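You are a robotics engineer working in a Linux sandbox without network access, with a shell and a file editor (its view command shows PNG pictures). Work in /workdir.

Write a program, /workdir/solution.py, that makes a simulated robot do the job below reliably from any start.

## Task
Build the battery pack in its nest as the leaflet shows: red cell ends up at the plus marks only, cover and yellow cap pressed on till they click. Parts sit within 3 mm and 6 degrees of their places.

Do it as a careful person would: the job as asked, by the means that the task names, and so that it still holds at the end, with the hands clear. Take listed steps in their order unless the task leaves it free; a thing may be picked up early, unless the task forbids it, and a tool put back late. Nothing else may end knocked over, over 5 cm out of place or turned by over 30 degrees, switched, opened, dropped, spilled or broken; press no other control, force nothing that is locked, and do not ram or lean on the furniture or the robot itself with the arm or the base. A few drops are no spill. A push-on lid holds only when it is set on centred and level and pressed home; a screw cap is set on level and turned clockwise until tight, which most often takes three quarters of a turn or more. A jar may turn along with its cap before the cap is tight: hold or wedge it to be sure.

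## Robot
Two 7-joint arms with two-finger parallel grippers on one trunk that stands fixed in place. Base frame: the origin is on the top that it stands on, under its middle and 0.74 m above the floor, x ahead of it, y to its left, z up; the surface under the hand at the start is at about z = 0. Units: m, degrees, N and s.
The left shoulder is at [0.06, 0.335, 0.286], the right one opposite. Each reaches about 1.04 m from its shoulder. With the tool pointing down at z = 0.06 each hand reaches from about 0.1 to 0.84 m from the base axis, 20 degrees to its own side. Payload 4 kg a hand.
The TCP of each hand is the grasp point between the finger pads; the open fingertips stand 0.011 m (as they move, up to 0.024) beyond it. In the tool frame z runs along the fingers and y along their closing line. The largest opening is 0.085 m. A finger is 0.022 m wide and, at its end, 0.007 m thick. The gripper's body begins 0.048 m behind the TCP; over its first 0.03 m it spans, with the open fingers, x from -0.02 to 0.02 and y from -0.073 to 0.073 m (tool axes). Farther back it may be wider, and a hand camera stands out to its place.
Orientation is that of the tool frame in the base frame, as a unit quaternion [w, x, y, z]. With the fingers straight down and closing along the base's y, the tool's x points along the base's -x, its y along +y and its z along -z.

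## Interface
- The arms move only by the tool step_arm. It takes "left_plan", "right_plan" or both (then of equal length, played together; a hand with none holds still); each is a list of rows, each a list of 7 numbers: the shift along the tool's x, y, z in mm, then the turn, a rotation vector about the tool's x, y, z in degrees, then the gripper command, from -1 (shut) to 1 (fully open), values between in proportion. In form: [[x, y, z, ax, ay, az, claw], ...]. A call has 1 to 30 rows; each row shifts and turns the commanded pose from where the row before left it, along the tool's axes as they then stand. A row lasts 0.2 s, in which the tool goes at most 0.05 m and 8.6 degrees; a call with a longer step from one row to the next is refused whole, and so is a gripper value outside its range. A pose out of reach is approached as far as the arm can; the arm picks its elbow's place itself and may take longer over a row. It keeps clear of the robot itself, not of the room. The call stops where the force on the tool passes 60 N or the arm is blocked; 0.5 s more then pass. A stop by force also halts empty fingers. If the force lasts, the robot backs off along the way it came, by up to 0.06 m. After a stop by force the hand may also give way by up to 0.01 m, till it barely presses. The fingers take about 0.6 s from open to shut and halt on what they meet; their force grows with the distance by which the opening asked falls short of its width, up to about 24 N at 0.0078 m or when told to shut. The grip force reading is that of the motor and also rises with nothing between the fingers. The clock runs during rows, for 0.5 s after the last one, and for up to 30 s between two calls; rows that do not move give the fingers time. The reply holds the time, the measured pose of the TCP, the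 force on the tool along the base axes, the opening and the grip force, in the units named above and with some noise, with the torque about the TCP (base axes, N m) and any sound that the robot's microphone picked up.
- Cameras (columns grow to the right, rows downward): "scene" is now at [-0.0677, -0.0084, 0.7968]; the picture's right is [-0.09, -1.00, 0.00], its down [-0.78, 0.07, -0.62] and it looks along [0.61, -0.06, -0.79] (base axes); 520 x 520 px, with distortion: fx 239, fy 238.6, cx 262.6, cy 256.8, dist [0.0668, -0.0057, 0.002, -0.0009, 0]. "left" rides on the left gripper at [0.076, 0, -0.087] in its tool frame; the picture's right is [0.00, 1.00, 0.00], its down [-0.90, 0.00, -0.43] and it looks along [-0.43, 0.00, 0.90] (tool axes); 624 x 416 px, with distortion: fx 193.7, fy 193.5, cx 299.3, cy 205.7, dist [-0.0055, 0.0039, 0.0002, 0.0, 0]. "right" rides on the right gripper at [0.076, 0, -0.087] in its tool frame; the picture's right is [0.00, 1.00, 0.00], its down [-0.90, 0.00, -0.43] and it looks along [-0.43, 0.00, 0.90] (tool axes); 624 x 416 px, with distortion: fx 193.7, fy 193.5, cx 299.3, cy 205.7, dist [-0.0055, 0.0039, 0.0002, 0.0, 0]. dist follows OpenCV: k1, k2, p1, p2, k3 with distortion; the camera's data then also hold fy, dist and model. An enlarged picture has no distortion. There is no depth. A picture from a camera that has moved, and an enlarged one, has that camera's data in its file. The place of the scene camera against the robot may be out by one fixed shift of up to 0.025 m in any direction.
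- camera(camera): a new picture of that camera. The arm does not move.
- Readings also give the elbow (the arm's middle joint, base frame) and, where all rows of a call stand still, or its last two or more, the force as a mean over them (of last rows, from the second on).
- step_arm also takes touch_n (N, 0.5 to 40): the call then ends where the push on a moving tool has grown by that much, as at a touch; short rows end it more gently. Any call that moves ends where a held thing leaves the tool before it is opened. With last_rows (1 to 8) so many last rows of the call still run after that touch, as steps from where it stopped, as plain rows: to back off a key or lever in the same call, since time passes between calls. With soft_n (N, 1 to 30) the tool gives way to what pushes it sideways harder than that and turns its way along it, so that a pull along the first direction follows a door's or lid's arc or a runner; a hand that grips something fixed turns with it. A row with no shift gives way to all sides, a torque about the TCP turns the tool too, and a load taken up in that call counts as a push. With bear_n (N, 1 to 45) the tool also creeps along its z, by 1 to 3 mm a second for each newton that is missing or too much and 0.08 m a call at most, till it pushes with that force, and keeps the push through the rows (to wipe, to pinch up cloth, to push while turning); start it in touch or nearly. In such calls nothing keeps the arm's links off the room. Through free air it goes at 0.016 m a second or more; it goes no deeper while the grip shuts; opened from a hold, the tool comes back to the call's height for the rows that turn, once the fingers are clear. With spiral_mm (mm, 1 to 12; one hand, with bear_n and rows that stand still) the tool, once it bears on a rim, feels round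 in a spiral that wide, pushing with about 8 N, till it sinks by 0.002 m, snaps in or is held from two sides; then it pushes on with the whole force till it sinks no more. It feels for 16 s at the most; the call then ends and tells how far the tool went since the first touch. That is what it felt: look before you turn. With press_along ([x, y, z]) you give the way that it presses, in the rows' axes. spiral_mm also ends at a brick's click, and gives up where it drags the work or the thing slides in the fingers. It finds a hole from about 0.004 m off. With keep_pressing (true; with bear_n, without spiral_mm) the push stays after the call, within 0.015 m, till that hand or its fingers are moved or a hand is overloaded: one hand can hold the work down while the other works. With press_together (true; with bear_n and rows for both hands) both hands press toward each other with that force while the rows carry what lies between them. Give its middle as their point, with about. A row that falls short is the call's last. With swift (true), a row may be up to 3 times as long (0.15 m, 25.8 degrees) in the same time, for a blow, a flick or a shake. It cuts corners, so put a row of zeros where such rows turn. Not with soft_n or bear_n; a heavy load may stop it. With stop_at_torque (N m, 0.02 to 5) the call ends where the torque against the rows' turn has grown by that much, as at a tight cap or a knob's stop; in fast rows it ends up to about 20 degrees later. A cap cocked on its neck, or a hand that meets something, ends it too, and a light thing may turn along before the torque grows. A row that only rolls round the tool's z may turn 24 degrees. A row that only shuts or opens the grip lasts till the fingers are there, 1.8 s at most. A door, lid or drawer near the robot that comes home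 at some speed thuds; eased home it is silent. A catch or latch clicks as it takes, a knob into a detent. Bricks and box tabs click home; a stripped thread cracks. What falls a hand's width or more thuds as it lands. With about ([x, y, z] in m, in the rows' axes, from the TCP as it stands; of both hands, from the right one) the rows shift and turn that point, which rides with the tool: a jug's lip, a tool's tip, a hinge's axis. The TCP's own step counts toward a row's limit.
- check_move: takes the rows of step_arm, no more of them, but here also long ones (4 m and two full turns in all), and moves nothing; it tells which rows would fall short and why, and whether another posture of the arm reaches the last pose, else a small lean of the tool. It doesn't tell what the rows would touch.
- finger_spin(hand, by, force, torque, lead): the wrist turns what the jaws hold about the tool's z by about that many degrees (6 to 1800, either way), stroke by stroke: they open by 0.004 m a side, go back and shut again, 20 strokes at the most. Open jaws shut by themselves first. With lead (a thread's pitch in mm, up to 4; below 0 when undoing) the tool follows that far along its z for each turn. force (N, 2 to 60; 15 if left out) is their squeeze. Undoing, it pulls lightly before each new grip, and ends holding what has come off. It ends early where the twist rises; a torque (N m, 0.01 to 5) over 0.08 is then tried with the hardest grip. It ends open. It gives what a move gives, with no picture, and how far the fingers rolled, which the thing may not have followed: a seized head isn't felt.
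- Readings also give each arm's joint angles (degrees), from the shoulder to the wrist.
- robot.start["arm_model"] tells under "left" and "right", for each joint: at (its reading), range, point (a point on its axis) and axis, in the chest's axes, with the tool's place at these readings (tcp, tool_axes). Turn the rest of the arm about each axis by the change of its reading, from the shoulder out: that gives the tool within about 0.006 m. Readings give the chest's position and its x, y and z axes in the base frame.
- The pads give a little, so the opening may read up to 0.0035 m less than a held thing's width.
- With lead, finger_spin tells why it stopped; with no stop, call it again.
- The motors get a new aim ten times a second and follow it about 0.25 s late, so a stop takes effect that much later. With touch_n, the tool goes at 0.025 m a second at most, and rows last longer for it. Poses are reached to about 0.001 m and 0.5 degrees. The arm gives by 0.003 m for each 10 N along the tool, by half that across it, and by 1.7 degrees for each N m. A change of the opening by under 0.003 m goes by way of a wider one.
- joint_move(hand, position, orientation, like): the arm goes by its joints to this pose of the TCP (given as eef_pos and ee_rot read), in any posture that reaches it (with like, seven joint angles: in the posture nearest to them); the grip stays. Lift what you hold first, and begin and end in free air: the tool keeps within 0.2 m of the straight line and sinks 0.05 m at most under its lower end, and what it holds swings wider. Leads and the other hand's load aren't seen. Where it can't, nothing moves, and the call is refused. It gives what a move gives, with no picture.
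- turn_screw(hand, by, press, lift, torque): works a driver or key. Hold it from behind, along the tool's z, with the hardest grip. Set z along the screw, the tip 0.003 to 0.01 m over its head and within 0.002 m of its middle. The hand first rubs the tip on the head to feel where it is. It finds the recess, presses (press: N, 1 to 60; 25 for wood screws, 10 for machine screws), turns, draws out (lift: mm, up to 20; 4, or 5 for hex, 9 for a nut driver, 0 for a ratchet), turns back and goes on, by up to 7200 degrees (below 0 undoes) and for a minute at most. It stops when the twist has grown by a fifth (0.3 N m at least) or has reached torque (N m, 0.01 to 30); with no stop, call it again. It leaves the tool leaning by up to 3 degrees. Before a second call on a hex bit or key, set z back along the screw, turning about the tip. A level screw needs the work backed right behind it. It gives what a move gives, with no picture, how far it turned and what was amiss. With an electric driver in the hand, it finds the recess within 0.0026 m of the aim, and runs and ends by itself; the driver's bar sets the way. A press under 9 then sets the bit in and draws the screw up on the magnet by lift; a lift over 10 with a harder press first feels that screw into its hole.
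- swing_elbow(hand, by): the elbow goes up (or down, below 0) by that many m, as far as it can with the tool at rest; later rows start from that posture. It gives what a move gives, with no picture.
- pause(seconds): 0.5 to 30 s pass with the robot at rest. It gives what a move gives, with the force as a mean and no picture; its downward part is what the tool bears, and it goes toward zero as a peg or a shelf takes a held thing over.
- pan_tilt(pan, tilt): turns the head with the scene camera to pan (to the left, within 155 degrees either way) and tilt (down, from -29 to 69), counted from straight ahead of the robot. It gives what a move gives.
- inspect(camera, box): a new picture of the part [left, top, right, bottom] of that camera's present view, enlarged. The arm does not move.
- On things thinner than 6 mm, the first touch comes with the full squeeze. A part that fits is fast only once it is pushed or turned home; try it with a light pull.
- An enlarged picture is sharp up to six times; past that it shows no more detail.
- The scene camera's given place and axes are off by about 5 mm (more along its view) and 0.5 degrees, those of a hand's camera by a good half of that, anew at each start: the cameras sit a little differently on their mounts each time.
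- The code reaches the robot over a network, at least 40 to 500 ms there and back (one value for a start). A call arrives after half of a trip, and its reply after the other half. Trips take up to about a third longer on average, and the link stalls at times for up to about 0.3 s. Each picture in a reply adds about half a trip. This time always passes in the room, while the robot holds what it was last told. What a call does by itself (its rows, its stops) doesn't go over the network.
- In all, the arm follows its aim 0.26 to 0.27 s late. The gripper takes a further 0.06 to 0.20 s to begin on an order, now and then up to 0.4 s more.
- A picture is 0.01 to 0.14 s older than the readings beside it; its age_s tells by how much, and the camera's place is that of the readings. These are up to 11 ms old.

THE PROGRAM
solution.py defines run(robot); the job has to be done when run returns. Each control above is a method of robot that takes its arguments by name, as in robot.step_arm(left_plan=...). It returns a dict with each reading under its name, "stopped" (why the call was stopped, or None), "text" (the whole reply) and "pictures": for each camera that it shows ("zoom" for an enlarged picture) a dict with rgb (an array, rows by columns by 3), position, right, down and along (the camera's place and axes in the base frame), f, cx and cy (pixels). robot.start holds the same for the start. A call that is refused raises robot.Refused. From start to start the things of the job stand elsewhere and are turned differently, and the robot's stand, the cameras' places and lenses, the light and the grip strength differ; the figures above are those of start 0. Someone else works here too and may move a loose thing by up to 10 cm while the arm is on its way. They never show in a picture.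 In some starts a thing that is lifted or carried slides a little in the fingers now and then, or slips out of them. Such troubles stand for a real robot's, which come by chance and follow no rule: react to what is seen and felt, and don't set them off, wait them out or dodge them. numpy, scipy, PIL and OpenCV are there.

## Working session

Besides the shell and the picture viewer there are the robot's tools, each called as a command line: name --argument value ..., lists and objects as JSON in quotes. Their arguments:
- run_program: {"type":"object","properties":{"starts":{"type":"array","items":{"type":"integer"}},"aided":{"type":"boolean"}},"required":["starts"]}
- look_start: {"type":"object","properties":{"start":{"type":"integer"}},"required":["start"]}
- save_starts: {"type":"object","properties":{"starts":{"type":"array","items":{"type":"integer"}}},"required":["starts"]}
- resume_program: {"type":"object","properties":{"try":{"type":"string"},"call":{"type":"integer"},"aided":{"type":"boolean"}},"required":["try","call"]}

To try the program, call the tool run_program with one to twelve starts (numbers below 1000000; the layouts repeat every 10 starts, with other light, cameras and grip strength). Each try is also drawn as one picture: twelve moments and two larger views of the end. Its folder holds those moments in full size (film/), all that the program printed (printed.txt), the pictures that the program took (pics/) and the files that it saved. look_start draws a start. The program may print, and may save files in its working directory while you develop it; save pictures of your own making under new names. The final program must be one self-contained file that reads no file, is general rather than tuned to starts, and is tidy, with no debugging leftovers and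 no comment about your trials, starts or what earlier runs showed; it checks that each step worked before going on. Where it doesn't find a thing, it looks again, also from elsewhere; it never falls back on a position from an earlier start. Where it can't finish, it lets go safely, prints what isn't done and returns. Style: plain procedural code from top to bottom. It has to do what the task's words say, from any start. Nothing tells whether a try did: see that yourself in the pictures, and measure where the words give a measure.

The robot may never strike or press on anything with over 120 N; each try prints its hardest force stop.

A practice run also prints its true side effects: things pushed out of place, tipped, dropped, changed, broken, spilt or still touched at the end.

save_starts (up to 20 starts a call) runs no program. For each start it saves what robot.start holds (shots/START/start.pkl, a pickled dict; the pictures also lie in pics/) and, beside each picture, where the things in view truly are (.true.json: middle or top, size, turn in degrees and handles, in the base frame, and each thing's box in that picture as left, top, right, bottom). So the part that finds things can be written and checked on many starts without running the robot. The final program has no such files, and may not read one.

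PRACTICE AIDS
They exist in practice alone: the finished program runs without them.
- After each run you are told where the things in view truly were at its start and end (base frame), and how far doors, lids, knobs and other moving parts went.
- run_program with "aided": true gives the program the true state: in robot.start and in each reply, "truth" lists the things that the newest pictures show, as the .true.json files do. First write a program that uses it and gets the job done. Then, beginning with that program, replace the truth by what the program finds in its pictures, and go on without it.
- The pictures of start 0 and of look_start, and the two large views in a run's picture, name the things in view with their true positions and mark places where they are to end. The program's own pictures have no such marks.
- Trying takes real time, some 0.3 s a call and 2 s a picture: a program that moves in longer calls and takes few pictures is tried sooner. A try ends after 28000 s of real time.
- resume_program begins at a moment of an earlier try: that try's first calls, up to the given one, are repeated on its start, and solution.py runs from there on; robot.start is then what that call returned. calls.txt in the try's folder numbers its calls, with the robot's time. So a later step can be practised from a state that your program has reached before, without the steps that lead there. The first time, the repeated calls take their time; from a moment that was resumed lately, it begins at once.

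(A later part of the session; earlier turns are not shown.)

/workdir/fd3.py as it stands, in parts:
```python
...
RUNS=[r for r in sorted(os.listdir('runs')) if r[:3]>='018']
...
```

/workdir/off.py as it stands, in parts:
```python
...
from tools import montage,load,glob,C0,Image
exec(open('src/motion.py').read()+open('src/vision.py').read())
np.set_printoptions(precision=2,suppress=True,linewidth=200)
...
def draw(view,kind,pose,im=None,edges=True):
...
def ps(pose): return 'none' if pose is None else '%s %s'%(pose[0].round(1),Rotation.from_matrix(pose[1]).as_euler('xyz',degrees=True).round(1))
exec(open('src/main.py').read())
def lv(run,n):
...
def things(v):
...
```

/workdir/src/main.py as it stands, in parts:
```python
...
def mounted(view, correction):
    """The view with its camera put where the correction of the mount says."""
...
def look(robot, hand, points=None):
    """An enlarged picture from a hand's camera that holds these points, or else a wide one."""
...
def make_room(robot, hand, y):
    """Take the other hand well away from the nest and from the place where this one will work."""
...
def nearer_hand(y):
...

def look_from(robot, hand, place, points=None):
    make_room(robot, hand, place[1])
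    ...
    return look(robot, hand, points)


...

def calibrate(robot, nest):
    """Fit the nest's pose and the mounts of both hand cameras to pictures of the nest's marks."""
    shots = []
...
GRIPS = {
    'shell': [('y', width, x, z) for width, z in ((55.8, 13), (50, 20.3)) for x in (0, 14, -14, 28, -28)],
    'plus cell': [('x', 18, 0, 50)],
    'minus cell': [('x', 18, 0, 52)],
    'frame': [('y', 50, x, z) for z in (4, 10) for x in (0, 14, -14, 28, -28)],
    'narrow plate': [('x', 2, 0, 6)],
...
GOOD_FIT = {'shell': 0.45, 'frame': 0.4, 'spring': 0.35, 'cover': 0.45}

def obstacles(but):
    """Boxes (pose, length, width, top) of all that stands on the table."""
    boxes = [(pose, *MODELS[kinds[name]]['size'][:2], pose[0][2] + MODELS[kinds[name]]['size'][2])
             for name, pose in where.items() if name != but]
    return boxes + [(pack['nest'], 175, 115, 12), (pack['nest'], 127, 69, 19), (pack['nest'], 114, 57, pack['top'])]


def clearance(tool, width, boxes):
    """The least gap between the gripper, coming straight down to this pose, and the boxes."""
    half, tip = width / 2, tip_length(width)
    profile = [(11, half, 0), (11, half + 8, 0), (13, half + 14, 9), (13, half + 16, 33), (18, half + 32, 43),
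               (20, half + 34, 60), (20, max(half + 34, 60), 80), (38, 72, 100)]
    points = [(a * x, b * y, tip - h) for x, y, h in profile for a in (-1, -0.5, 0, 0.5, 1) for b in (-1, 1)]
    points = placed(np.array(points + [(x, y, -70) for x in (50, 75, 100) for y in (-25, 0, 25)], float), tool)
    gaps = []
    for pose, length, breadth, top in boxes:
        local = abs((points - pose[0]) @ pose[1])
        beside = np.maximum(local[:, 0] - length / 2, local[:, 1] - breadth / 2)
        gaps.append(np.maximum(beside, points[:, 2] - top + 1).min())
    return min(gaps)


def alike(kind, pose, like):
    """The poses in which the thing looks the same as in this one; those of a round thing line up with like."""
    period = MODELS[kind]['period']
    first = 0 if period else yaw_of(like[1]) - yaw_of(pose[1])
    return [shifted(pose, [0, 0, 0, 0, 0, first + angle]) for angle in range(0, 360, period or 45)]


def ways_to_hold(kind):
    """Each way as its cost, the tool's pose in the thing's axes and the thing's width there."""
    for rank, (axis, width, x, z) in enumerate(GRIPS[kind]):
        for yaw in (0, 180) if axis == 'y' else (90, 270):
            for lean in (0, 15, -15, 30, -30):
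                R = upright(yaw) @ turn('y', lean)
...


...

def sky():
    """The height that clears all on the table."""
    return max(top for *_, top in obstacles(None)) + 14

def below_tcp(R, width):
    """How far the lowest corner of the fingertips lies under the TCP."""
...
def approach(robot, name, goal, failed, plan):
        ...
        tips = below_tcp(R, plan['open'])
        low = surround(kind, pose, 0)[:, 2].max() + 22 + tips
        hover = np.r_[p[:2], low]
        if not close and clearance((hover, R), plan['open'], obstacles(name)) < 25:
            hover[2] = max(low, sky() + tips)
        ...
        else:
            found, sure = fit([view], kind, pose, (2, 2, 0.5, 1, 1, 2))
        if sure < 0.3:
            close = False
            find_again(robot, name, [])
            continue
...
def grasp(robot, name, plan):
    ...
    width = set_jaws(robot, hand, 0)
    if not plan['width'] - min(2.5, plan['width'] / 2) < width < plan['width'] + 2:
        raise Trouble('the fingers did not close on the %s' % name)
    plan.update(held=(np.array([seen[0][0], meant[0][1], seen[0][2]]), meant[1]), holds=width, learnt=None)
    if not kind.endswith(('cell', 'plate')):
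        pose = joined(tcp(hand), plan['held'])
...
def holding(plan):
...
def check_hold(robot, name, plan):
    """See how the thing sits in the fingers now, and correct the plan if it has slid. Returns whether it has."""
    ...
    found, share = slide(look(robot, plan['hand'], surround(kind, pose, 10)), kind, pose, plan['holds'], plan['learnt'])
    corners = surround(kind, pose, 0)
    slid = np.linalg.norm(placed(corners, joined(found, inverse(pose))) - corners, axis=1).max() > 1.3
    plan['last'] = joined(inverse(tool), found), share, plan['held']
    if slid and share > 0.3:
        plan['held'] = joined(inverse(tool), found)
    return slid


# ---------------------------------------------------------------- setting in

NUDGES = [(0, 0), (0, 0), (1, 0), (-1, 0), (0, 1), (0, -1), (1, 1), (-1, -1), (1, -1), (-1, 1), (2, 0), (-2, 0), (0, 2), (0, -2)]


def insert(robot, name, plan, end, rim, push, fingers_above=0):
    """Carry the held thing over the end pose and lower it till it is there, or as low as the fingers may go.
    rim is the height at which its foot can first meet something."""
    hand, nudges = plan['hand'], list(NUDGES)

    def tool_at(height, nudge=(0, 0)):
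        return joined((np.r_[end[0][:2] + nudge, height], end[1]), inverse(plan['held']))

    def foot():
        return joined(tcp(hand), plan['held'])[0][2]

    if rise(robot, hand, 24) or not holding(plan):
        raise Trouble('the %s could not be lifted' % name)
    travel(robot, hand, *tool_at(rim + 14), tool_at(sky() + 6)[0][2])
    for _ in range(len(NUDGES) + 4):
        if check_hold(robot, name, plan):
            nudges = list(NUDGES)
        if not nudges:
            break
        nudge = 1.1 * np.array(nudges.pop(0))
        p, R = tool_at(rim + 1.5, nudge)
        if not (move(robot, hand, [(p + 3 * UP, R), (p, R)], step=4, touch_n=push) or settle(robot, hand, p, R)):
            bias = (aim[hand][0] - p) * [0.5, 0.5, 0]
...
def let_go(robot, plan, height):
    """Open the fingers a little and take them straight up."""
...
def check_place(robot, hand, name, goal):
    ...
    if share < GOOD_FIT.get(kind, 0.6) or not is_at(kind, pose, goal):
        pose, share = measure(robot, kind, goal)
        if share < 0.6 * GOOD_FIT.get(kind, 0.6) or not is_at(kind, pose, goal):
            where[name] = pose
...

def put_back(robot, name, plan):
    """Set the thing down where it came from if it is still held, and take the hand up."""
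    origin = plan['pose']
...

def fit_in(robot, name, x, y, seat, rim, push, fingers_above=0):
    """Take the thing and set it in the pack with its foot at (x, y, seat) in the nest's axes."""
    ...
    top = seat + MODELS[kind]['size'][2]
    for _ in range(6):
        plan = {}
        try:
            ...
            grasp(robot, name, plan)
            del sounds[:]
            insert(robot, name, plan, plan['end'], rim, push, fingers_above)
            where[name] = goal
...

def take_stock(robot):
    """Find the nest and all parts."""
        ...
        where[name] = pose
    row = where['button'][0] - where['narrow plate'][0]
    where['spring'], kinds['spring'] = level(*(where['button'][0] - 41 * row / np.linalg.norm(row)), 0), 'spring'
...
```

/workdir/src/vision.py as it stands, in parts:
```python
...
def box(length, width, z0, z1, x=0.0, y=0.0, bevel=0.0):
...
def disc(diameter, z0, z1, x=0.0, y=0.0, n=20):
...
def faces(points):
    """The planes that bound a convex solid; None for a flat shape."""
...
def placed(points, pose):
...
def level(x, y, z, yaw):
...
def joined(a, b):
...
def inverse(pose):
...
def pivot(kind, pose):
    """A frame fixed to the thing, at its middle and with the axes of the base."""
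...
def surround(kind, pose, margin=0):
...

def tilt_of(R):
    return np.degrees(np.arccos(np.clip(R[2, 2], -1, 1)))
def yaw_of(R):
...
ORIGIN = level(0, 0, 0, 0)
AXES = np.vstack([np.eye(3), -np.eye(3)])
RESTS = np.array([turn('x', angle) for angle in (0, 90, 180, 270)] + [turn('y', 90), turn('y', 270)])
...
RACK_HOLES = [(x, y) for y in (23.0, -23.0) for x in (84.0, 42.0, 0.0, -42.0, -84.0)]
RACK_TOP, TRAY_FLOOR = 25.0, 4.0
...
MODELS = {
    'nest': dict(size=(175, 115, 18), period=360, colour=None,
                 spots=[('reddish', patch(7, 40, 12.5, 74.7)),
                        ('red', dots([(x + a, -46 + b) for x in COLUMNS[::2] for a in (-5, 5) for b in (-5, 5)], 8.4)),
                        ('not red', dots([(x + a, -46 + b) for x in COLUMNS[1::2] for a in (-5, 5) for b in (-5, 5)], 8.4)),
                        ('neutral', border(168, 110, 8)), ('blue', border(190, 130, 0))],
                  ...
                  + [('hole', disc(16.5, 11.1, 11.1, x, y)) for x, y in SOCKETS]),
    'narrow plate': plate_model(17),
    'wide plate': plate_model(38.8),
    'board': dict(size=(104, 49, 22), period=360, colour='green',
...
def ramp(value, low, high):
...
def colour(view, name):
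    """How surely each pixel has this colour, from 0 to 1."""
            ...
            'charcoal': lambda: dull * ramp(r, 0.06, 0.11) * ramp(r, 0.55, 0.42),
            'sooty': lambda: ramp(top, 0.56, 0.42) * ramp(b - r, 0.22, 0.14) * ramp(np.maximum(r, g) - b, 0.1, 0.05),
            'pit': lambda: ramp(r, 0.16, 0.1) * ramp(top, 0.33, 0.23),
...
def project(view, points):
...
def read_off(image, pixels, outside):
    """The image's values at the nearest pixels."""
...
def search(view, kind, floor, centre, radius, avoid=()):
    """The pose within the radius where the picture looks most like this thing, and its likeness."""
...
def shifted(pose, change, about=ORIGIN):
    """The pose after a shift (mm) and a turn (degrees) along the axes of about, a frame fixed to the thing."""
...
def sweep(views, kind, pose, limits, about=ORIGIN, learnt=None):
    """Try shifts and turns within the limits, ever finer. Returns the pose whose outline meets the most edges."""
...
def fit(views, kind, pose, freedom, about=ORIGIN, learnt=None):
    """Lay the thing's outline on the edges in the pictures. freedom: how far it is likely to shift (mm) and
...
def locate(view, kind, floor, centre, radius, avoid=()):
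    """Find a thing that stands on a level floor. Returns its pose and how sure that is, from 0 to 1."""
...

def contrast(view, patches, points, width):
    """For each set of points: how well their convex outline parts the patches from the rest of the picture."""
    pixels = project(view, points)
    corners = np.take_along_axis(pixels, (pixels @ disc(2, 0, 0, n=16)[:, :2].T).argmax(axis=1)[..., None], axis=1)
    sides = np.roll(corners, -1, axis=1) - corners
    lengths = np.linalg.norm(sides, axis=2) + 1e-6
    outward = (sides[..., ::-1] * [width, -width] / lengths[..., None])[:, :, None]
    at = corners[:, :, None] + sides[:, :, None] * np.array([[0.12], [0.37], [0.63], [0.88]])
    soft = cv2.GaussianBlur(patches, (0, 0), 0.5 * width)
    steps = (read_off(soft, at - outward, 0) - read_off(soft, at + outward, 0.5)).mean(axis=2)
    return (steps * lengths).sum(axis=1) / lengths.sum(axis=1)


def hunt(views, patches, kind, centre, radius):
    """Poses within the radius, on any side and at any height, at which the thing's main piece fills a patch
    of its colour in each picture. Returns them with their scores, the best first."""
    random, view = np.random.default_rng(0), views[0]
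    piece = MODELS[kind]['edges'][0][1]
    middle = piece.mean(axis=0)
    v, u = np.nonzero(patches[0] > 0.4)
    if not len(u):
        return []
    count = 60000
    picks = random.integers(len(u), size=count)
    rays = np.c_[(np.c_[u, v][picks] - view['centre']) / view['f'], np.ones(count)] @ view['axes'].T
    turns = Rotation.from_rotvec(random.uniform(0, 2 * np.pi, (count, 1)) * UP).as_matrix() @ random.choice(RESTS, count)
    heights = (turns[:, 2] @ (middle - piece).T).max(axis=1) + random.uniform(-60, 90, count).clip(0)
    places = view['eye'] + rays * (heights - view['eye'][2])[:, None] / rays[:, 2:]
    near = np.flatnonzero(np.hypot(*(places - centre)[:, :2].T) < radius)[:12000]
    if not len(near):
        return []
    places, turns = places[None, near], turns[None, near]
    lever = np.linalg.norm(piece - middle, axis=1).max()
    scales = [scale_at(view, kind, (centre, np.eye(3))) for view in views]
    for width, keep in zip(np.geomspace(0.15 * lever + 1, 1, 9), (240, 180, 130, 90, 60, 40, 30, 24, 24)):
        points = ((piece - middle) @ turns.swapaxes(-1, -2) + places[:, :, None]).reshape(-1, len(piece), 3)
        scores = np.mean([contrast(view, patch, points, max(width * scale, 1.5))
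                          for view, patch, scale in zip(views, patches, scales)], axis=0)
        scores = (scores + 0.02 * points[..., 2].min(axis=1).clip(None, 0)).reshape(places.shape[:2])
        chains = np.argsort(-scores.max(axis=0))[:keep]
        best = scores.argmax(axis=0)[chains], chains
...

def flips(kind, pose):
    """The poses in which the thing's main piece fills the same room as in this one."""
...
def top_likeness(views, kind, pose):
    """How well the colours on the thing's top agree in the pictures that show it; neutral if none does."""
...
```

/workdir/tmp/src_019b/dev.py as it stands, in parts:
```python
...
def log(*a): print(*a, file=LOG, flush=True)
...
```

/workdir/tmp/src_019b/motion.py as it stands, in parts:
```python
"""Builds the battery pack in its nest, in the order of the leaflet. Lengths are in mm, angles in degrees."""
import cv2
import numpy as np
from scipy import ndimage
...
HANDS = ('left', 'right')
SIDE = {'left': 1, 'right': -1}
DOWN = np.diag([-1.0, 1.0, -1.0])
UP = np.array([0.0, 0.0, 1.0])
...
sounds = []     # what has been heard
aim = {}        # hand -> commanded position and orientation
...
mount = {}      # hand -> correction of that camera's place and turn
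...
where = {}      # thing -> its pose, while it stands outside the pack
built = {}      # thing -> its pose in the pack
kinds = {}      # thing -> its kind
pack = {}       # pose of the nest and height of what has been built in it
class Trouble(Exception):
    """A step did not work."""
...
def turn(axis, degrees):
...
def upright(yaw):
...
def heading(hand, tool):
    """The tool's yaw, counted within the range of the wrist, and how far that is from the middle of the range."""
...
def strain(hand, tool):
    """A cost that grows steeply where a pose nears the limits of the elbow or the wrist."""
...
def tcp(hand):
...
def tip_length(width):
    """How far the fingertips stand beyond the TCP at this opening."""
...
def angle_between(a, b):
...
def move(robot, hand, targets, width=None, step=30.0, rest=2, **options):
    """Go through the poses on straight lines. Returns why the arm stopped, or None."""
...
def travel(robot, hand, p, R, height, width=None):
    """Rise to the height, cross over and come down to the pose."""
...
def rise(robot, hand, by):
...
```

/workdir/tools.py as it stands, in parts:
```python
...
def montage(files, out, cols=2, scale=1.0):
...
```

View /workdir/tmp/m.png

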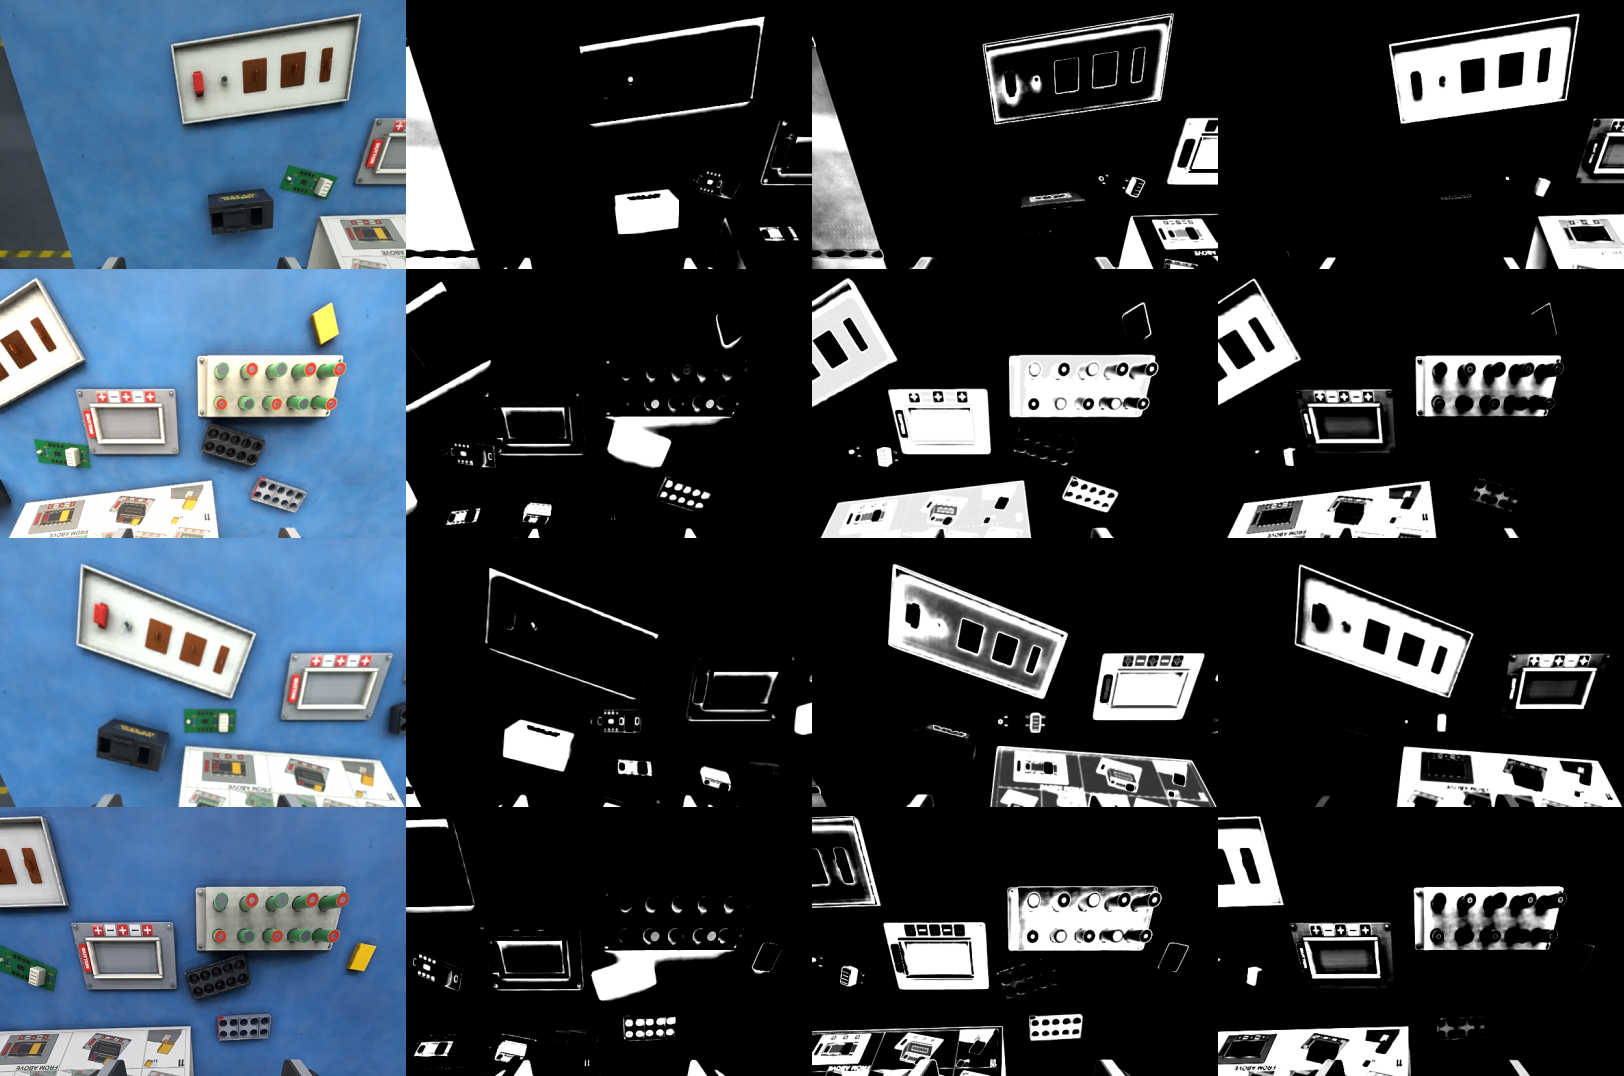

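```bash
cd /workdir && python - <<'E'
s=open('src/vision.py').read()
s=s.replace("ramp(b - r, 0.22, 0.14)","ramp((b - r) / top, 0.5, 0.38)")
s=s.replace("np.nonzero(patches[0] > 0.4)","np.nonzero(patches[0] > 0.25)")
open('src/vision.py','w').write(s)
m=open('src/main.py').read()
def between(a,b,new):
    global m
    i=m.index(a); j=m.index(b,i); m=m[:i]+new+m[j:]
def rep(a,b):
    global m
    assert m.count(a)==1,(a,m.count(a))
    m=m.replace(a,b)
between("def look_from(","def calibrate(",'''def look_from(robot, hand, place, yaw=180, points=None):
    make_room(robot, hand, place[1])
    travel(robot, hand, np.array(place, float), upright(yaw), place[2], 85)
    return look(robot, hand, points)


def survey(robot, again=False):
    """Wide pictures of the whole table; asked again, it takes them from other places."""
    x, ys, z = (450, (70, 300, 530), 280) if again else (400, (190, 440), 330)
    return [look_from(robot, hand, [x, y * SIDE[hand], z]) for hand in HANDS for y in ys]


def map_table(views):
    """Note the bare places on the table with the room around each, and the stand of the leaflet."""
    grid = np.moveaxis(np.mgrid[200:700:4, -700:700:4, 0:1], 0, -1)[:, :, 0].astype(float)
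    white, blue = (np.max([read_off(colour(view, name) * ~view['covered'], project(view, grid), 0) for view in views], axis=0) > 0.5
                   for name in ('white', 'blue'))
    places = np.dstack([grid[..., :2], 4 * ndimage.distance_transform_edt(blue)])[::8, ::8].reshape(-1, 3)
    pack['spare'] = places[places[:, 2] > 40]
    labels = ndimage.label(white)[0]
    sheet = grid[labels == np.bincount(labels[:15].ravel(), white[:15].ravel()).argmax()]
    right, left = (sheet[(sheet @ [1, side / 2, 0]).argmax()] for side in (-1, 1))
    ahead = np.cross(left - right, UP) / np.linalg.norm(left - right)
    pack['leaflet'] = np.array([corner - back * ahead + z * UP for corner in (left, right)
                                for back, z in ((0, 0), (140, 270), (190, 270), (190, 0))])


def middle_of(kind, pose):
    return placed(pivot(kind, pose)[0], pose)


def others_like(name):
    """The middles of the other things that could be taken for this one."""
    family = kinds[name].split()[-1]
    return [middle_of(kinds[other], pose) for other, pose in {**where, **built}.items()
            if other != name and kinds[other].endswith(family)]


def patches_of(view, name, ruled_out=()):
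    """Where the picture has the thing's main colour; it counts for less where something else is known to be."""
    hue, trust = MODELS[kinds[name]]['colour'], np.ones(view['covered'].shape, np.float32)
    twins = [placed(MODELS[kinds[other]]['edges'][0][1], pose) for other, pose in {**where, **built}.items()
             if other != name and MODELS[kinds[other]]['colour'] == hue]
    for value, solids in ((0.75, obstacles(name)), (0.3, twins), (0, [pack['leaflet'], *ruled_out])):
        for solid in solids:
            cv2.fillConvexPoly(trust, cv2.convexHull(project(view, solid).astype(np.int32)), value)
    return colour(view, hue) * trust * ~view['covered']


def pose_in(views, name, guess):
    """The thing's whole pose, with height and tilt, from close pictures of several sides, and how well it fits."""
    kind, results = kinds[name], [(0, guess, 0)]
    starts = [guess, sweep(views, kind, guess, (9, 9, 10, 10, 10, 8), pivot(kind, guess))]
    for pose, _ in hunt(views, [patches_of(view, name) for view in views], kind, middle_of(kind, guess), 70):
        if len(starts) < 5 and all(apart(kind, flip, start) > 5 for start in starts[2:] for flip in flips(kind, pose)):
            starts.append(pose)
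    for pose in starts[:2] + [flip for start in starts[2:] for flip in flips(kind, start)]:
        about = pivot(kind, pose)
        pose, share = fit(views, kind, sweep(views, kind, pose, [3] * 6, about), [3] * 6, about)
        if all(np.linalg.norm(middle_of(kind, pose) - other) > 10 for other in others_like(name)):
            results.append((share * (0.3 + top_likeness(views, kind, pose)), pose, share))
    _, pose, share = max(results, key=lambda result: result[0])
    if tilt_of(pose[1]) < (15 if kind == 'spring' else 3):
        x, y, z = middle_of(kind, pose) - pivot(kind, pose)[0]
        floor = min((0, TRAY_FLOOR, z), key=lambda floor: abs(floor - z) or 2.5)
        return fit(views, kind, level(x, y, floor, yaw_of(pose[1])), (3, 3, 0, 0, 0, 3))
    if tilt_of(pose[1]) > 30 and not MODELS[kind]['period']:
        pose = shifted(pose, [0, 0, 0, 0, 0, np.degrees(np.arctan2(pose[1][2, 1], pose[1][2, 0]))])
    return pose, share


def measure(robot, name, guess):
    """Look at the thing from four sides. Returns its pose and how well that fits."""
    kind = kinds[name]
    x, y, _ = middle_of(kind, guess)
    hand = nearer_hand(y)
    place = np.array([max(x, 310), y, max(surround(kind, guess)[:, 2].max() + 60, sky() + 30)])
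    yaw, twist = heading(hand, (place, DOWN))
    points = np.vstack([surround(kind, guess) + 30 * axis for axis in AXES])
    return pose_in([look_from(robot, hand, place, yaw - twist + swing, points) for swing in (-130, -43, 43, 130)], name, guess)


def find_again(robot, name):
    """Look for a thing that is not where it was: around that place, over the whole table, and once more from elsewhere."""
    kind, (x, y, _), ruled_out = kinds[name], where[name][0], []
    for stage, (tries, least) in enumerate(((1, 0.5), (3, 0.25), (2, 0.15))):
        views = survey(robot, stage > 1) if stage else [look_from(robot, nearer_hand(y), [max(x - 70, 330), y, 230])]
        for _ in range(tries):
            finds = [find for view in views for find in
                     hunt([view], [patches_of(view, name, ruled_out)], kind, np.array([420, view['eye'][1], 0]), 260)]
            guess, score = max(finds, key=lambda find: find[1], default=(None, 0))
            if score < least:
                break
            pose, share = measure(robot, name, guess)
            if share > 0.8 * GOOD_FIT.get(kind, 0.6):
                where[name] = pose
                return
            ruled_out.append(surround(kind, guess, 4))
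    raise Trouble('the %s is not to be found' % name)


''')
between("def obstacles(","def alike(",'''def obstacles(but):
    """The corners of the nest, of the pack and of the loose things."""
    tiers = (175, 115, 0, 12), (127, 69, 0, 19), (114, 57, 0, pack['top'])
    return ([placed(box(*tier), pack['nest']) for tier in tiers]
            + [surround(kinds[name], pose) for name, pose in where.items() if name != but])


def walls_around(name, table):
    """The planes that bound all else, solid by solid, with the table's top at this height."""
    solids = [faces(np.vstack([corners, corners * [1, 1, 0]])) for corners in obstacles(name) + [pack['leaflet']]]
    return np.array([np.resize(planes, (20, 4)) for planes in solids + [[0, 0, 1, -table]]])


def gap(points, pose, walls):
    """The least gap between these points of a body at this pose and the walls."""
    return (walls[..., :3] @ placed(points, pose).T + walls[..., 3:]).max(axis=1).min()


def gripper(width):
    """Points on the fingers, the camera and the wrist, in the tool's axes."""
    half, tip = width / 2, tip_length(width)
    profile = [(11, half, 0), (11, half + 8, 0), (13, half + 14, 9), (13, half + 16, 33), (18, half + 32, 43),
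               (20, half + 34, 60), (20, 0, 60), (20, max(half + 34, 60), 80), (38, 72, 100), (38, 20, 100)]
    profile += [(45, 45, h) for h in range(130, 380, 40)]
    return np.array([(a * x, b * y, tip - h) for x, y, h in profile for a in (-1, -0.5, 0, 0.5, 1) for b in (-1, 1)]
                    + [(x, y, z) for x in (50, 75, 100) for y in (-25, 0, 25) for z in (-72, -110)], float)


def bulk(kind):
    """Points that fill the thing."""
    return np.mgrid[-0.5:0.5:4j, -0.5:0.5:4j, 0:1:4j].reshape(3, -1).T * MODELS[kind]['size']


''')
between("def ways_to_hold(","def sky(",'''def ways_to_set(name, goal):
    """Each way to take a thing that stands upright, or nearly, and set it at the goal, with its cost."""
    kind = kinds[name]
    ends = [goal] if kind == 'spring' else alike(kind, goal, goal)[::1 if MODELS[kind]['period'] else 4]
    poses = alike(kind, where[name], goal)
    for rank, (axis, width, x, z) in enumerate(GRIPS[kind]):
        for yaw, lean, hand in product((0, 180) if axis == 'y' else (90, 270), (0, 15, -15, 30, -30), HANDS):
            R = upright(yaw) @ turn('y', lean)
            tips = np.array([x, 0, z + 11 * abs(R[2, 0])]) + (11 * R[:, 2] * [1, 1, 0] if width > 20 else 0)
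            grip = tips - tip_length(width) * R[:, 2], R
            end = min(ends, key=lambda end: strain(hand, joined(end, grip)))
            cost = rank + 0.5 * abs(lean) + strain(hand, joined(end, grip))
            for pose in poses:
                yield cost, dict(hand=hand, pose=pose, grip=grip, width=width, end=end, rest=None)


def ways_to_turn(name):
    """Each way to take a toppled thing and set it down on another side, or on the same one elsewhere, with its cost."""
    kind, pose = kinds[name], where[name]
    size, is_round = np.array(MODELS[kind]['size']), not MODELS[kind]['period']
    up = AXES[(AXES @ pose[1][2]).argmax()]
    for ahead, lean, sign, hand in product(AXES[AXES @ up == 0], (0, 35, 45, 55), (1, -1), HANDS):
        closing, top = sign * np.cross(up, ahead), ahead if lean else up
        width, height, length = abs(closing) @ size, abs(up) @ size, abs(ahead) @ size
        if width > 79 or (is_round and (closing[2] or ahead[1])):
            continue
        steps = {1: 0, 0: 1 + (abs(np.cross(top, UP)) @ size > 79), -1: 2}[top[2]]
        cos, sin = np.cos(np.radians(lean)), np.sin(np.radians(lean))
        along = -cos * up - sin * ahead
        tips = UP * size[2] / 2 + up * (max(height - 20, 2 + 11 * sin) - height / 2)
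        if lean:
            tips += ahead * (max(length - 20, min(2 + 11 * cos, length - 7.5)) - length / 2)
        grip = tips - tip_length(width) * along, np.c_[np.cross(closing, along), closing, along]
        yield 100 * steps, dict(hand=hand, pose=pose, grip=grip, width=width, rest=np.array([np.cross(closing, top), closing, top]))


def spare_place(name, plan, rest):
    """The best pose on the bare table for the thing in this grip, resting on the side that rest turns down. Returns it with its cost."""
    kind, hand, options = kinds[name], plan['hand'], []
    need = max(MODELS[kind]['size']) / 2 + 45
    for yaw in range(0, 360, 45):
        R = turn('z', yaw) @ rest
        corners = surround(kind, (np.zeros(3), R))
        foot = np.r_[corners.mean(axis=0)[:2], corners[:, 2].min()]
        for x, y, room in pack['spare']:
            end = [x, y, 0] - foot, R
            options.append((strain(hand, joined(end, plan['grip'])) + max(0, need - room)
                            + np.linalg.norm(end[0] - pack['nest'][0]) / 50, end))
    walls, points = walls_around(name, -100), np.vstack([bulk(kind), placed(gripper(plan['width'] + 6), plan['grip'])])
    return cheapest(options, lambda end: 3 * max(0, 30 - gap(points, end, walls)))


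def cheapest(options, extra):
    """The option with the least cost, once its extra cost is added, and that cost."""
    best, least = None, np.inf
    for cost, option in sorted(options, key=lambda option: option[0]):
        if cost < least:
            cost += extra(option)
            best, least = (option, cost) if cost < least else (best, least)
    return best, least


def plan_grip(name, goal, failed):
    """The best way to take the thing, unlike the ways that have failed."""
    walls, options = walls_around(name, -1), []
    for cost, plan in ways_to_set(name, goal) if tilt_of(where[name][1]) < 45 else ways_to_turn(name):
        hand, tool = plan['hand'], joined(plan['pose'], plan['grip'])
        again = sum(old['hand'] == hand and np.linalg.norm(old['tool'][0] - tool[0]) < 5
                    and angle_between(old['tool'][1], tool[1]) < 8 for old in failed)
        cost += strain(hand, tool) + 18 * (hand != nearer_hand(where[name][0][1])) + 20 * again
        options += [(cost + 10 - play, dict(plan, tool=tool, open=min(plan['width'] + play, 85))) for play in (10, 6)]

    def extra(plan):
        cost = 30 * max(0, 3 - gap(gripper(plan['open']), plan['tool'], walls))
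        if plan['rest'] is not None:
            plan['end'], more = spare_place(name, plan, plan['rest'])
            cost += more
        return cost

    return cheapest(options, extra)[0]


''')
rep("return max(top for *_, top in obstacles(None)) + 14","return np.vstack(obstacles(None))[:, 2].max() + 14")
rep("low = surround(kind, pose, 0)[:, 2]","low = surround(kind, pose)[:, 2]")
rep("clearance((hover, R), plan['open'], obstacles(name)) < 25","gap(gripper(plan['open']), (hover, R), walls_around(name, -100)) < 25")
rep("""            found, sure = fit([view], kind, pose, (2, 2, 0.5, 1, 1, 2))
""","""            about = pivot(kind, pose)
            found, sure = fit([view], kind, sweep([view], kind, pose, (7, 7, 0, 0, 0, 7), about), (3, 3, 0.5, 1, 1, 3), about)
""")
rep("find_again(robot, name, [])","find_again(robot, name)")
rep("""    if not plan['width'] - min(2.5, plan['width'] / 2) < width < plan['width'] + 2:
""","""    slack = min(2.5, plan['width'] / 2) if plan['rest'] is None else 0.35 * plan['width']
    if not plan['width'] - slack < width < plan['width'] + 2:
""")
rep("kind.endswith(('cell', 'plate'))","kind.endswith('cell')")
between("    corners = surround(kind, pose, 0)\n","# ---------------------------------------------------------------- setting in",'''    plan['last'] = joined(inverse(tool), found), share, plan['held']
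    if share < 0.3:
        raise Trouble('the %s hangs askew in the fingers' % name)
    slid = apart(kind, found, pose) > 1.3
    if slid:
        plan['held'] = joined(inverse(tool), found)
    return slid


def carry(robot, name, plan, end, more=0):
    """Lift the held thing and take it over the end pose, no higher than it takes to clear all even if it slides."""
    hand, kind = plan['hand'], kinds[name]
    if rise(robot, hand, 24) or not holding(plan):
        raise Trouble('the %s could not be lifted' % name)
    (p0, R0), (p, R) = aim[hand], joined(end, inverse(plan['held']))
    load = placed(bulk(kind), plan['held'])
    margin = more + np.clip(tip_length(plan['holds']) - load[:, 2].min() + 6, 18, 32)
    points, walls = np.vstack([gripper(plan['holds']), load]), walls_around(name, 8)
    swing = heading(hand, (p, R))[0] - heading(hand, (p0, R0))[0]
    lean = Rotation.from_matrix(R0.T @ turn('z', -swing) @ R).as_rotvec(degrees=True)
    way = []
    for t in np.linspace(0, 1, int(max(np.hypot(*(p - p0)[:2]) / 28, np.hypot(swing, np.linalg.norm(lean)) / 7.5)) + 2):
        way.append(((p0 + t * (p - p0)) * [1, 1, 0], turn('z', t * swing) @ R0 @ Rotation.from_rotvec(t * lean, degrees=True).as_matrix()))
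        while gap(points, way[-1], walls) < margin:
            way[-1][0][2] += 3
    heights = ndimage.maximum_filter1d([at[2] for at, _ in way], 3)
    stopped = move(robot, hand, [(np.r_[at[:2], z], at_R) for (at, at_R), z in zip(way, heights)])
    if stopped or np.hypot(*(tcp(hand)[0] - p)[:2]) > 6:
        raise Trouble(stopped or 'the %s hand fell short of its goal' % hand)


''')
rep("""    if rise(robot, hand, 24) or not holding(plan):
        raise Trouble('the %s could not be lifted' % name)
    travel(robot, hand, *tool_at(rim + 14), tool_at(sky() + 6)[0][2])
""","""    carry(robot, name, plan, end)
""")
rep("""        if not (move(robot, hand, [(p + 3 * UP, R), (p, R)], step=4, touch_n=push) or""","""        way = [(np.r_[p[:2], max(aim[hand][0][2], p[2] + 3)], R), (p, R)]
        if not (move(robot, hand, way, step=4, touch_n=push) or""")
rep("""        pose, share = measure(robot, kind, goal)
""","""        pose, share = measure(robot, name, goal)
""")
between("def put_back(","def fit_in(",'''def set_down(robot, name, plan, end, push):
    """Lower the held thing from above this pose till it bears on the table, and let go."""
    hand, (p, R) = plan['hand'], joined(end, inverse(plan['held']))
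    lowest = max(p[2] - 25, below_tcp(R, plan['holds']) + 1)
    move(robot, hand, [(np.r_[p[:2], z], R) for z in (aim[hand][0][2], lowest)], step=3, touch_n=push)
    where[name] = end


def put_aside(robot, name, plan):
    """Set the thing down on the bare table if it is still held, the way up that it was."""
    up = AXES[(AXES @ joined(tcp(plan['hand']), plan['held'])[1][2]).argmax()]
    end, _ = spare_place(name, plan, RESTS[(RESTS[:, 2] @ up).argmax()])
    carry(robot, name, plan, end, max(MODELS[kinds[name]]['size']) / 2)
    set_down(robot, name, plan, end, 8)


def recover(robot, name, plan):
    """Free the hand after a step that did not work, and take it up."""
    try:
        if holding(plan):
            put_aside(robot, name, plan)
    except Trouble:
        if holding(plan):
            set_down(robot, name, plan, joined(tcp(plan['hand']), plan['held']), 4)
    let_go(robot, plan, sky() + 10)


''')
rep("""    for _ in range(6):
        plan = {}""","""    for _ in range(10):
        plan = {}""")
rep("""            del sounds[:]
""","""            if plan['rest'] is not None:
                carry(robot, name, plan, plan['end'])
                check_hold(robot, name, plan)
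                set_down(robot, name, plan, plan['end'], 3)
                let_go(robot, plan, sky() + 10)
                continue
            del sounds[:]
""")
rep("            put_back(robot, name, plan)\n","            recover(robot, name, plan)\n")
between("def take_stock(","    row = where['button']",'''def pick_out(robot, views, name, floor):
    """The pose of a thing that stands on this floor, from wide pictures; more are taken if these do not show it."""
    for again in (False, True):
        if again:
            views += survey(robot, True)
        pose, sure = max((locate(view, kinds[name], floor, np.array([420, view['eye'][1]]), 300, others_like(name))
                          for view in views), key=lambda find: find[1])
        if sure > 0.2 - 0.1 * again:
            return pose
    raise Trouble('the %s is not to be found' % name)


def take_stock(robot):
    """Find the nest and all parts."""
    views = survey(robot)
    kinds['nest'] = 'nest'
    nest = pick_out(robot, views, 'nest', 0)
    pack.update(y=nest[0][1], top=19)
    pack['nest'] = calibrate(robot, nest)
    views = [mounted(view, mount[view['hand']]) for view in views]
    map_table(views)
    for name in ('rack', 'cover', 'shell', 'frame', 'cap', 'board', 'wide plate', 'other wide plate', 'narrow plate', 'button'):
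        kinds[name] = name.replace('other ', '')
        where[name] = pick_out(robot, views, name, TRAY_FLOOR if name.endswith(('plate', 'button')) else 0)
''')
open('src/main.py','w').write(m)
s=open('src/vision.py').read()
s=s.replace("""def tilt_of(R):""","""def apart(kind, a, b):
    \"\"\"How far the thing's corners lie from each other at these two poses; of a round thing, its ends.\"\"\"
    points = surround(kind, ORIGIN) * (1 if MODELS[kind]['period'] else UP)
    return np.linalg.norm(placed(points, a) - placed(points, b), axis=1).max()


def tilt_of(R):""")
open('src/vision.py','w').write(s)
s=open('src/motion.py').read()
s=s.replace("import cv2\n","from itertools import product\n\nimport cv2\n")
open('src/motion.py','w').write(s)
E
cat > tmp/st.py <<'E'
exec(open('fd3.py').read())
def stock(run):
    where.clear(); built.clear(); kinds.clear()
    views=[lv(run,n) for n in (1,2,3,4)]; lv(run,14)
    txt=open('runs/%s/log.txt'%run).read()
    m=re.search(r"'left': array\(\[(.*?)\]\), 'right': array\(\[(.*?)\]",txt)
    views=[mounted(v,np.array(m[1 if v['hand']=='left' else 2].split(','),float)) for v in views]
    map_table(views)
    for m in re.finditer(r'  locate v([1-4]) ([a-z ]+) \[(.*?)\]\[(.*?)\] (\S+)',txt):
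        k=m[2]; P=level(*np.array(m[3].split(),float),float(m[4].split()[2]))
        if k=='nest': continue
        n=k
        if k=='wide plate' and k in where and np.linalg.norm(where[k][0]-P[0])>20: n='other wide plate'
        if n not in where or float(m[5])>S[n]: where[n]=P; kinds[n]=k; S[n]=float(m[5])
    row = where['button'][0] - where['narrow plate'][0]
    where['spring'], kinds['spring'] = level(*(where['button'][0] - 41 * row / np.linalg.norm(row)), 0), 'spring'
    for k, (x, y) in enumerate(RACK_HOLES):
        where['cell %d'%(k+1)], kinds['cell %d'%(k+1)] = joined(where['rack'], level(x, y, 6, 0)), 'plus cell'
    return views
S={}
E
cat > tmp/q.py <<'E'
exec(open('tmp/st.py').read())
for run in RUNS[:10]:
    views=stock(run); print(run,pack['leaflet'][[0,4],:2].ravel(),np.linalg.norm(pack['leaflet'][0]-pack['leaflet'][4]).round(),len(pack['spare']),(pack['spare'][:,2]>100).sum(),end=' ')
    t=time.time(); out=[]
    for name in ('shell','frame','board','narrow plate','wide plate','spring','button','cover','cap'):
        kind=kinds[name]
        finds=[f for v in views for f in hunt([v],[patches_of(v,name)],kind,np.array([420,v['eye'][1],0]),260)]
        g,s=max(finds,key=lambda f:f[1]); c=lambda p:placed(MODELS[kind]['edges'][0][1].mean(0),p)
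        out.append('%s %.0f/%.0f/%.2f'%(name[:4],np.linalg.norm(c(g)-c(where[name])),min(tilt_of(g[1]),180-tilt_of(g[1])),s))
    print('%.0fs\n   '%(time.time()-t),*out)
E
python tmp/q.py
```

```text
018_start20 [ 276.  240.  300. -188.] 429.0 255 112 9s
    shel 2/1/0.91 fram 9/9/0.88 boar 7/11/0.78 narr 4/21/0.92 wide 35/82/0.89 spri 133/6/0.67 butt 6/9/0.74 cove 4/5/0.61 cap 6/14/0.82
018_start21 [ 272.  256.  284. -164.] 420.0 260 120 9s
    shel 4/3/0.87 fram 5/4/0.80 boar 14/21/0.82 narr 8/17/0.90 wide 53/21/0.92 spri 79/55/0.62 butt 4/78/0.79 cove 4/4/0.69 cap 1/6/0.94
018_start22 [ 308.  232.  272. -196.] 430.0 239 82 9s
    shel 4/3/0.90 fram 5/3/0.79 boar 21/21/0.77 narr 123/42/0.86 wide 113/78/0.89 spri 85/56/0.66 butt 1/13/0.78 cove 9/61/0.63 cap 4/9/0.92
018_start23 [ 252.  204.  288. -228.] 433.0 257 118 9s
    shel 4/4/0.89 fram 3/1/0.79 boar 7/14/0.82 narr 5/20/0.90 wide 2/13/0.86 spri 84/47/0.65 butt 9/79/0.77 cove 14/12/0.64 cap 19/28/0.82
018_start24 [ 260.  228.  304. -208.] 438.0 264 101 9s
    shel 2/0/0.88 fram 5/2/0.79 boar 8/16/0.78 narr 1/17/0.89 wide 44/22/0.92 spri 136/9/0.67 butt 7/2/0.77 cove 6/10/0.72 cap 1/7/0.83
018_start25 [ 292.  196.  296. -244.] 440.0 236 85 9s
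    shel 24/3/0.84 fram 12/6/0.86 boar 11/13/0.81 narr 1/11/0.89 wide 39/70/0.87 spri 78/62/0.70 butt 3/3/0.77 cove 2/3/0.81 cap 10/70/0.93
018_start26 [ 276.  232.  260. -208.] 440.0 240 90 10s
    shel 7/7/0.78 fram 12/10/0.85 boar 59/84/0.79 narr 10/29/0.88 wide 43/26/0.92 spri 78/38/0.67 butt 3/67/0.79 cove 35/84/0.66 cap 5/21/0.92
018_start27 [ 276.  208.  260. -224.] 432.0 238 68 9s
    shel 5/5/0.83 fram 4/6/0.83 boar 2/8/0.82 narr 1/20/0.88 wide 30/33/0.90 spri 70/30/0.70 butt 10/17/0.73 cove 8/10/0.63 cap 1/3/0.92
018_start28 [ 248.  220.  304. -208.] 432.0 254 124 9s
    shel 2/1/0.91 fram 8/6/0.85 boar 17/15/0.79 narr 2/17/0.92 wide 2/11/0.87 spri 82/26/0.79 butt 4/16/0.74 cove 4/4/0.72 cap 9/86/0.83
018_start29 [ 288.  172.  268. -252.] 424.0 198 74 9s
    shel 5/7/0.86 fram 10/5/0.88 boar 13/17/0.80 narr 2/20/0.90 wide 1/11/0.84 spri 75/40/0.70 butt 4/66/0.76 cove 9/7/0.70 cap 8/24/0.86
```

```bash
cd /workdir && python - <<'E'
s=open('src/vision.py').read()
a=s.index("def contrast("); b=s.index("def flips(")
s=s[:a]+'''def contrast(view, patches, points, width):
    """For each set of points: how well their convex outline parts the patches from the rest of the picture,
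    and the share of that outline that the picture shows."""
    pixels = project(view, points)
    corners = np.take_along_axis(pixels, (pixels @ disc(2, 0, 0, n=16)[:, :2].T).argmax(axis=1)[..., None], axis=1)
    sides = np.roll(corners, -1, axis=1) - corners
    lengths = np.linalg.norm(sides, axis=2, keepdims=True) + 1e-6
    outward = (sides[..., ::-1] * [width, -width] / lengths)[:, :, None]
    at = corners[:, :, None] + sides[:, :, None] * np.array([[0.12], [0.37], [0.63], [0.88]])
    soft = cv2.GaussianBlur(patches, (0, 0), 0.5 * width)
    shown = read_off(~view['covered'], at + outward, False) * lengths / lengths.sum(axis=1, keepdims=True) / 4
    return ((read_off(soft, at - outward, 0) - read_off(soft, at + outward, 0)) * shown).sum(axis=(1, 2)), shown.sum(axis=(1, 2))


def hunt(views, patches, kind, centre, radius):
    """Poses within the radius, on any side and at any height, at which the thing's main piece fills a patch
    of its colour in the pictures. Returns them with their scores, the best first."""
    random, count = np.random.default_rng(0), 60000
    piece = MODELS[kind]['edges'][0][1]
    middle = piece.mean(axis=0)
    rays = [(np.argwhere(patch > 0.25)[:, ::-1] - view['centre']) / view['f'] for view, patch in zip(views, patches)]
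    eyes = np.repeat([view['eye'] for view in views], [len(part) for part in rays], axis=0)
    rays = np.vstack([np.c_[part, np.ones(len(part))] @ view['axes'].T for view, part in zip(views, rays)])
    if not len(rays):
        return []
    picks = random.integers(len(rays), size=count)
    turns = Rotation.from_rotvec(random.uniform(0, 2 * np.pi, (count, 1)) * UP).as_matrix() @ random.choice(RESTS, count)
    heights = (turns[:, 2] @ (middle - piece).T).max(axis=1) + random.uniform(-60, 90, count).clip(0)
    places = eyes[picks] + rays[picks] * ((heights - eyes[picks, 2]) / rays[picks, 2])[:, None]
    near = np.flatnonzero(np.hypot(*(places - centre)[:, :2].T) < radius)[:15000]
    if not len(near):
        return []
    places, turns = places[None, near], turns[None, near]
    lever = np.linalg.norm(piece - middle, axis=1).max()
    for width, keep in zip(np.geomspace(0.15 * lever + 1, 1, 9), (240, 180, 130, 90, 60, 40, 30, 24, 24)):
        points = ((piece - middle) @ turns.swapaxes(-1, -2) + places[:, :, None]).reshape(-1, len(piece), 3)
        steps, shown = np.sum([contrast(view, patch, points, max(width * view['f'] / (view['eye'] - centre)[2], 1.5))
                               for view, patch in zip(views, patches)], axis=0)
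        foot = points[..., 2].min(axis=1)
        scores = (steps / np.maximum(shown, 1) - np.maximum(-0.02 * foot, 0.0006 * foot)).reshape(places.shape[:2])
        chains = np.argsort(-scores.max(axis=0))[:keep]
        best = scores.argmax(axis=0)[chains], chains
        found = list(zip(places[best], turns[best], scores[best]))
        nudges = random.normal(0, 0.6 * width, (30, len(chains), 6)) * random.uniform(0, 1.5, (30, 1, 1))
        nudges[0] = 0
        places = places[best] + nudges[..., :3]
        turns = Rotation.from_rotvec(nudges[..., 3:].reshape(-1, 3) * 1.5 / lever).as_matrix().reshape(30, -1, 3, 3) @ turns[best]
    return [((place - R @ middle, R), score) for place, R, score in found]


'''+s[b:]
open('src/vision.py','w').write(s)
m=open('src/main.py').read()
a=m.index("            finds = [find for view in views for find in"); b=m.index("            if score < least:")
m=m[:a]+'''            finds = hunt(views, [patches_of(view, name, ruled_out) for view in views], kind, np.array([420, 0, 0]), 750)
            guess, score = finds[0] if finds else (None, 0)
'''+m[b:]
open('src/main.py','w').write(m)
E
cat > tmp/q.py <<'E'
exec(open('tmp/st.py').read())
ims=[]
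for run in RUNS[:10]:
    views=stock(run); t=time.time(); out=[]
    for name in ('shell','frame','board','narrow plate','wide plate','spring','button','cover','cap'):
        kind=kinds[name]
        g,s=hunt(views,[patches_of(v,name) for v in views],kind,np.array([420,0,0]),750)[0]; c=lambda p:placed(MODELS[kind]['edges'][0][1].mean(0),p)
        out.append('%s %.0f/%.0f/%.2f'%(name[:4],np.linalg.norm(c(g)-c(where[name])),min(tilt_of(g[1]),180-tilt_of(g[1])),s))
        if name=='spring' and len(ims)<4: ims+=[draw(views[0],kind,g,edges=False),(patches_of(views[0],name)*255).astype(np.uint8)]
    print('%.0fs'%(time.time()-t),*out)
montage(ims,'tmp/m.png',2,1)
E
python tmp/q.py
```

```text
11s shel 4/4/0.78 fram 6/10/0.79 boar 1/5/0.69 narr 2/10/0.72 wide 1/8/0.80 spri 132/32/0.50 butt 2/19/0.60 cove 1/1/0.51 cap 2/4/0.73
10s shel 4/0/0.76 fram 9/7/0.66 boar 1/2/0.73 narr 0/5/0.85 wide 1/5/0.87 spri 79/80/0.53 butt 2/7/0.67 cove 5/6/0.50 cap 1/2/0.88
10s shel 5/2/0.80 fram 2/5/0.77 boar 5/10/0.68 narr 122/18/0.63 wide 113/79/0.49 spri 187/5/0.57 butt 1/15/0.62 cove 4/5/0.48 cap 2/4/0.77
10s shel 5/4/0.84 fram 3/1/0.72 boar 5/10/0.67 narr 1/10/0.77 wide 3/4/0.76 spri 5/27/0.49 butt 1/4/0.61 cove 3/9/0.51 cap 1/1/0.67
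10s shel 1/2/0.75 fram 4/6/0.73 boar 6/14/0.64 narr 1/12/0.72 wide 2/6/0.71 spri 418/23/0.52 butt 1/4/0.65 cove 1/1/0.57 cap 1/1/0.72
10s shel 22/1/0.69 fram 3/5/0.75 boar 2/7/0.71 narr 0/18/0.83 wide 1/6/0.77 spri 652/43/0.55 butt 7/5/0.71 cove 3/4/0.59 cap 3/11/0.87
10s shel 5/2/0.77 fram 2/1/0.75 boar 2/8/0.71 narr 1/20/0.78 wide 1/7/0.75 spri 206/70/0.51 butt 2/8/0.72 cove 2/5/0.54 cap 1/2/0.67
10s shel 1/1/0.76 fram 5/6/0.76 boar 3/9/0.66 narr 2/18/0.78 wide 2/5/0.75 spri 253/13/0.54 butt 6/8/0.70 cove 2/6/0.53 cap 2/20/0.78
10s shel 6/5/0.82 fram 3/2/0.84 boar 4/8/0.67 narr 1/12/0.78 wide 1/7/0.74 spri 3/16/0.52 butt 1/15/0.61 cove 2/2/0.61 cap 1138/64/0.70
11s shel 3/3/0.81 fram 6/3/0.76 boar 2/3/0.71 narr 1/17/0.69 wide 0/6/0.71 spri 6/70/0.53 butt 1/4/0.70 cove 2/2/0.62 cap 10/22/0.87
```

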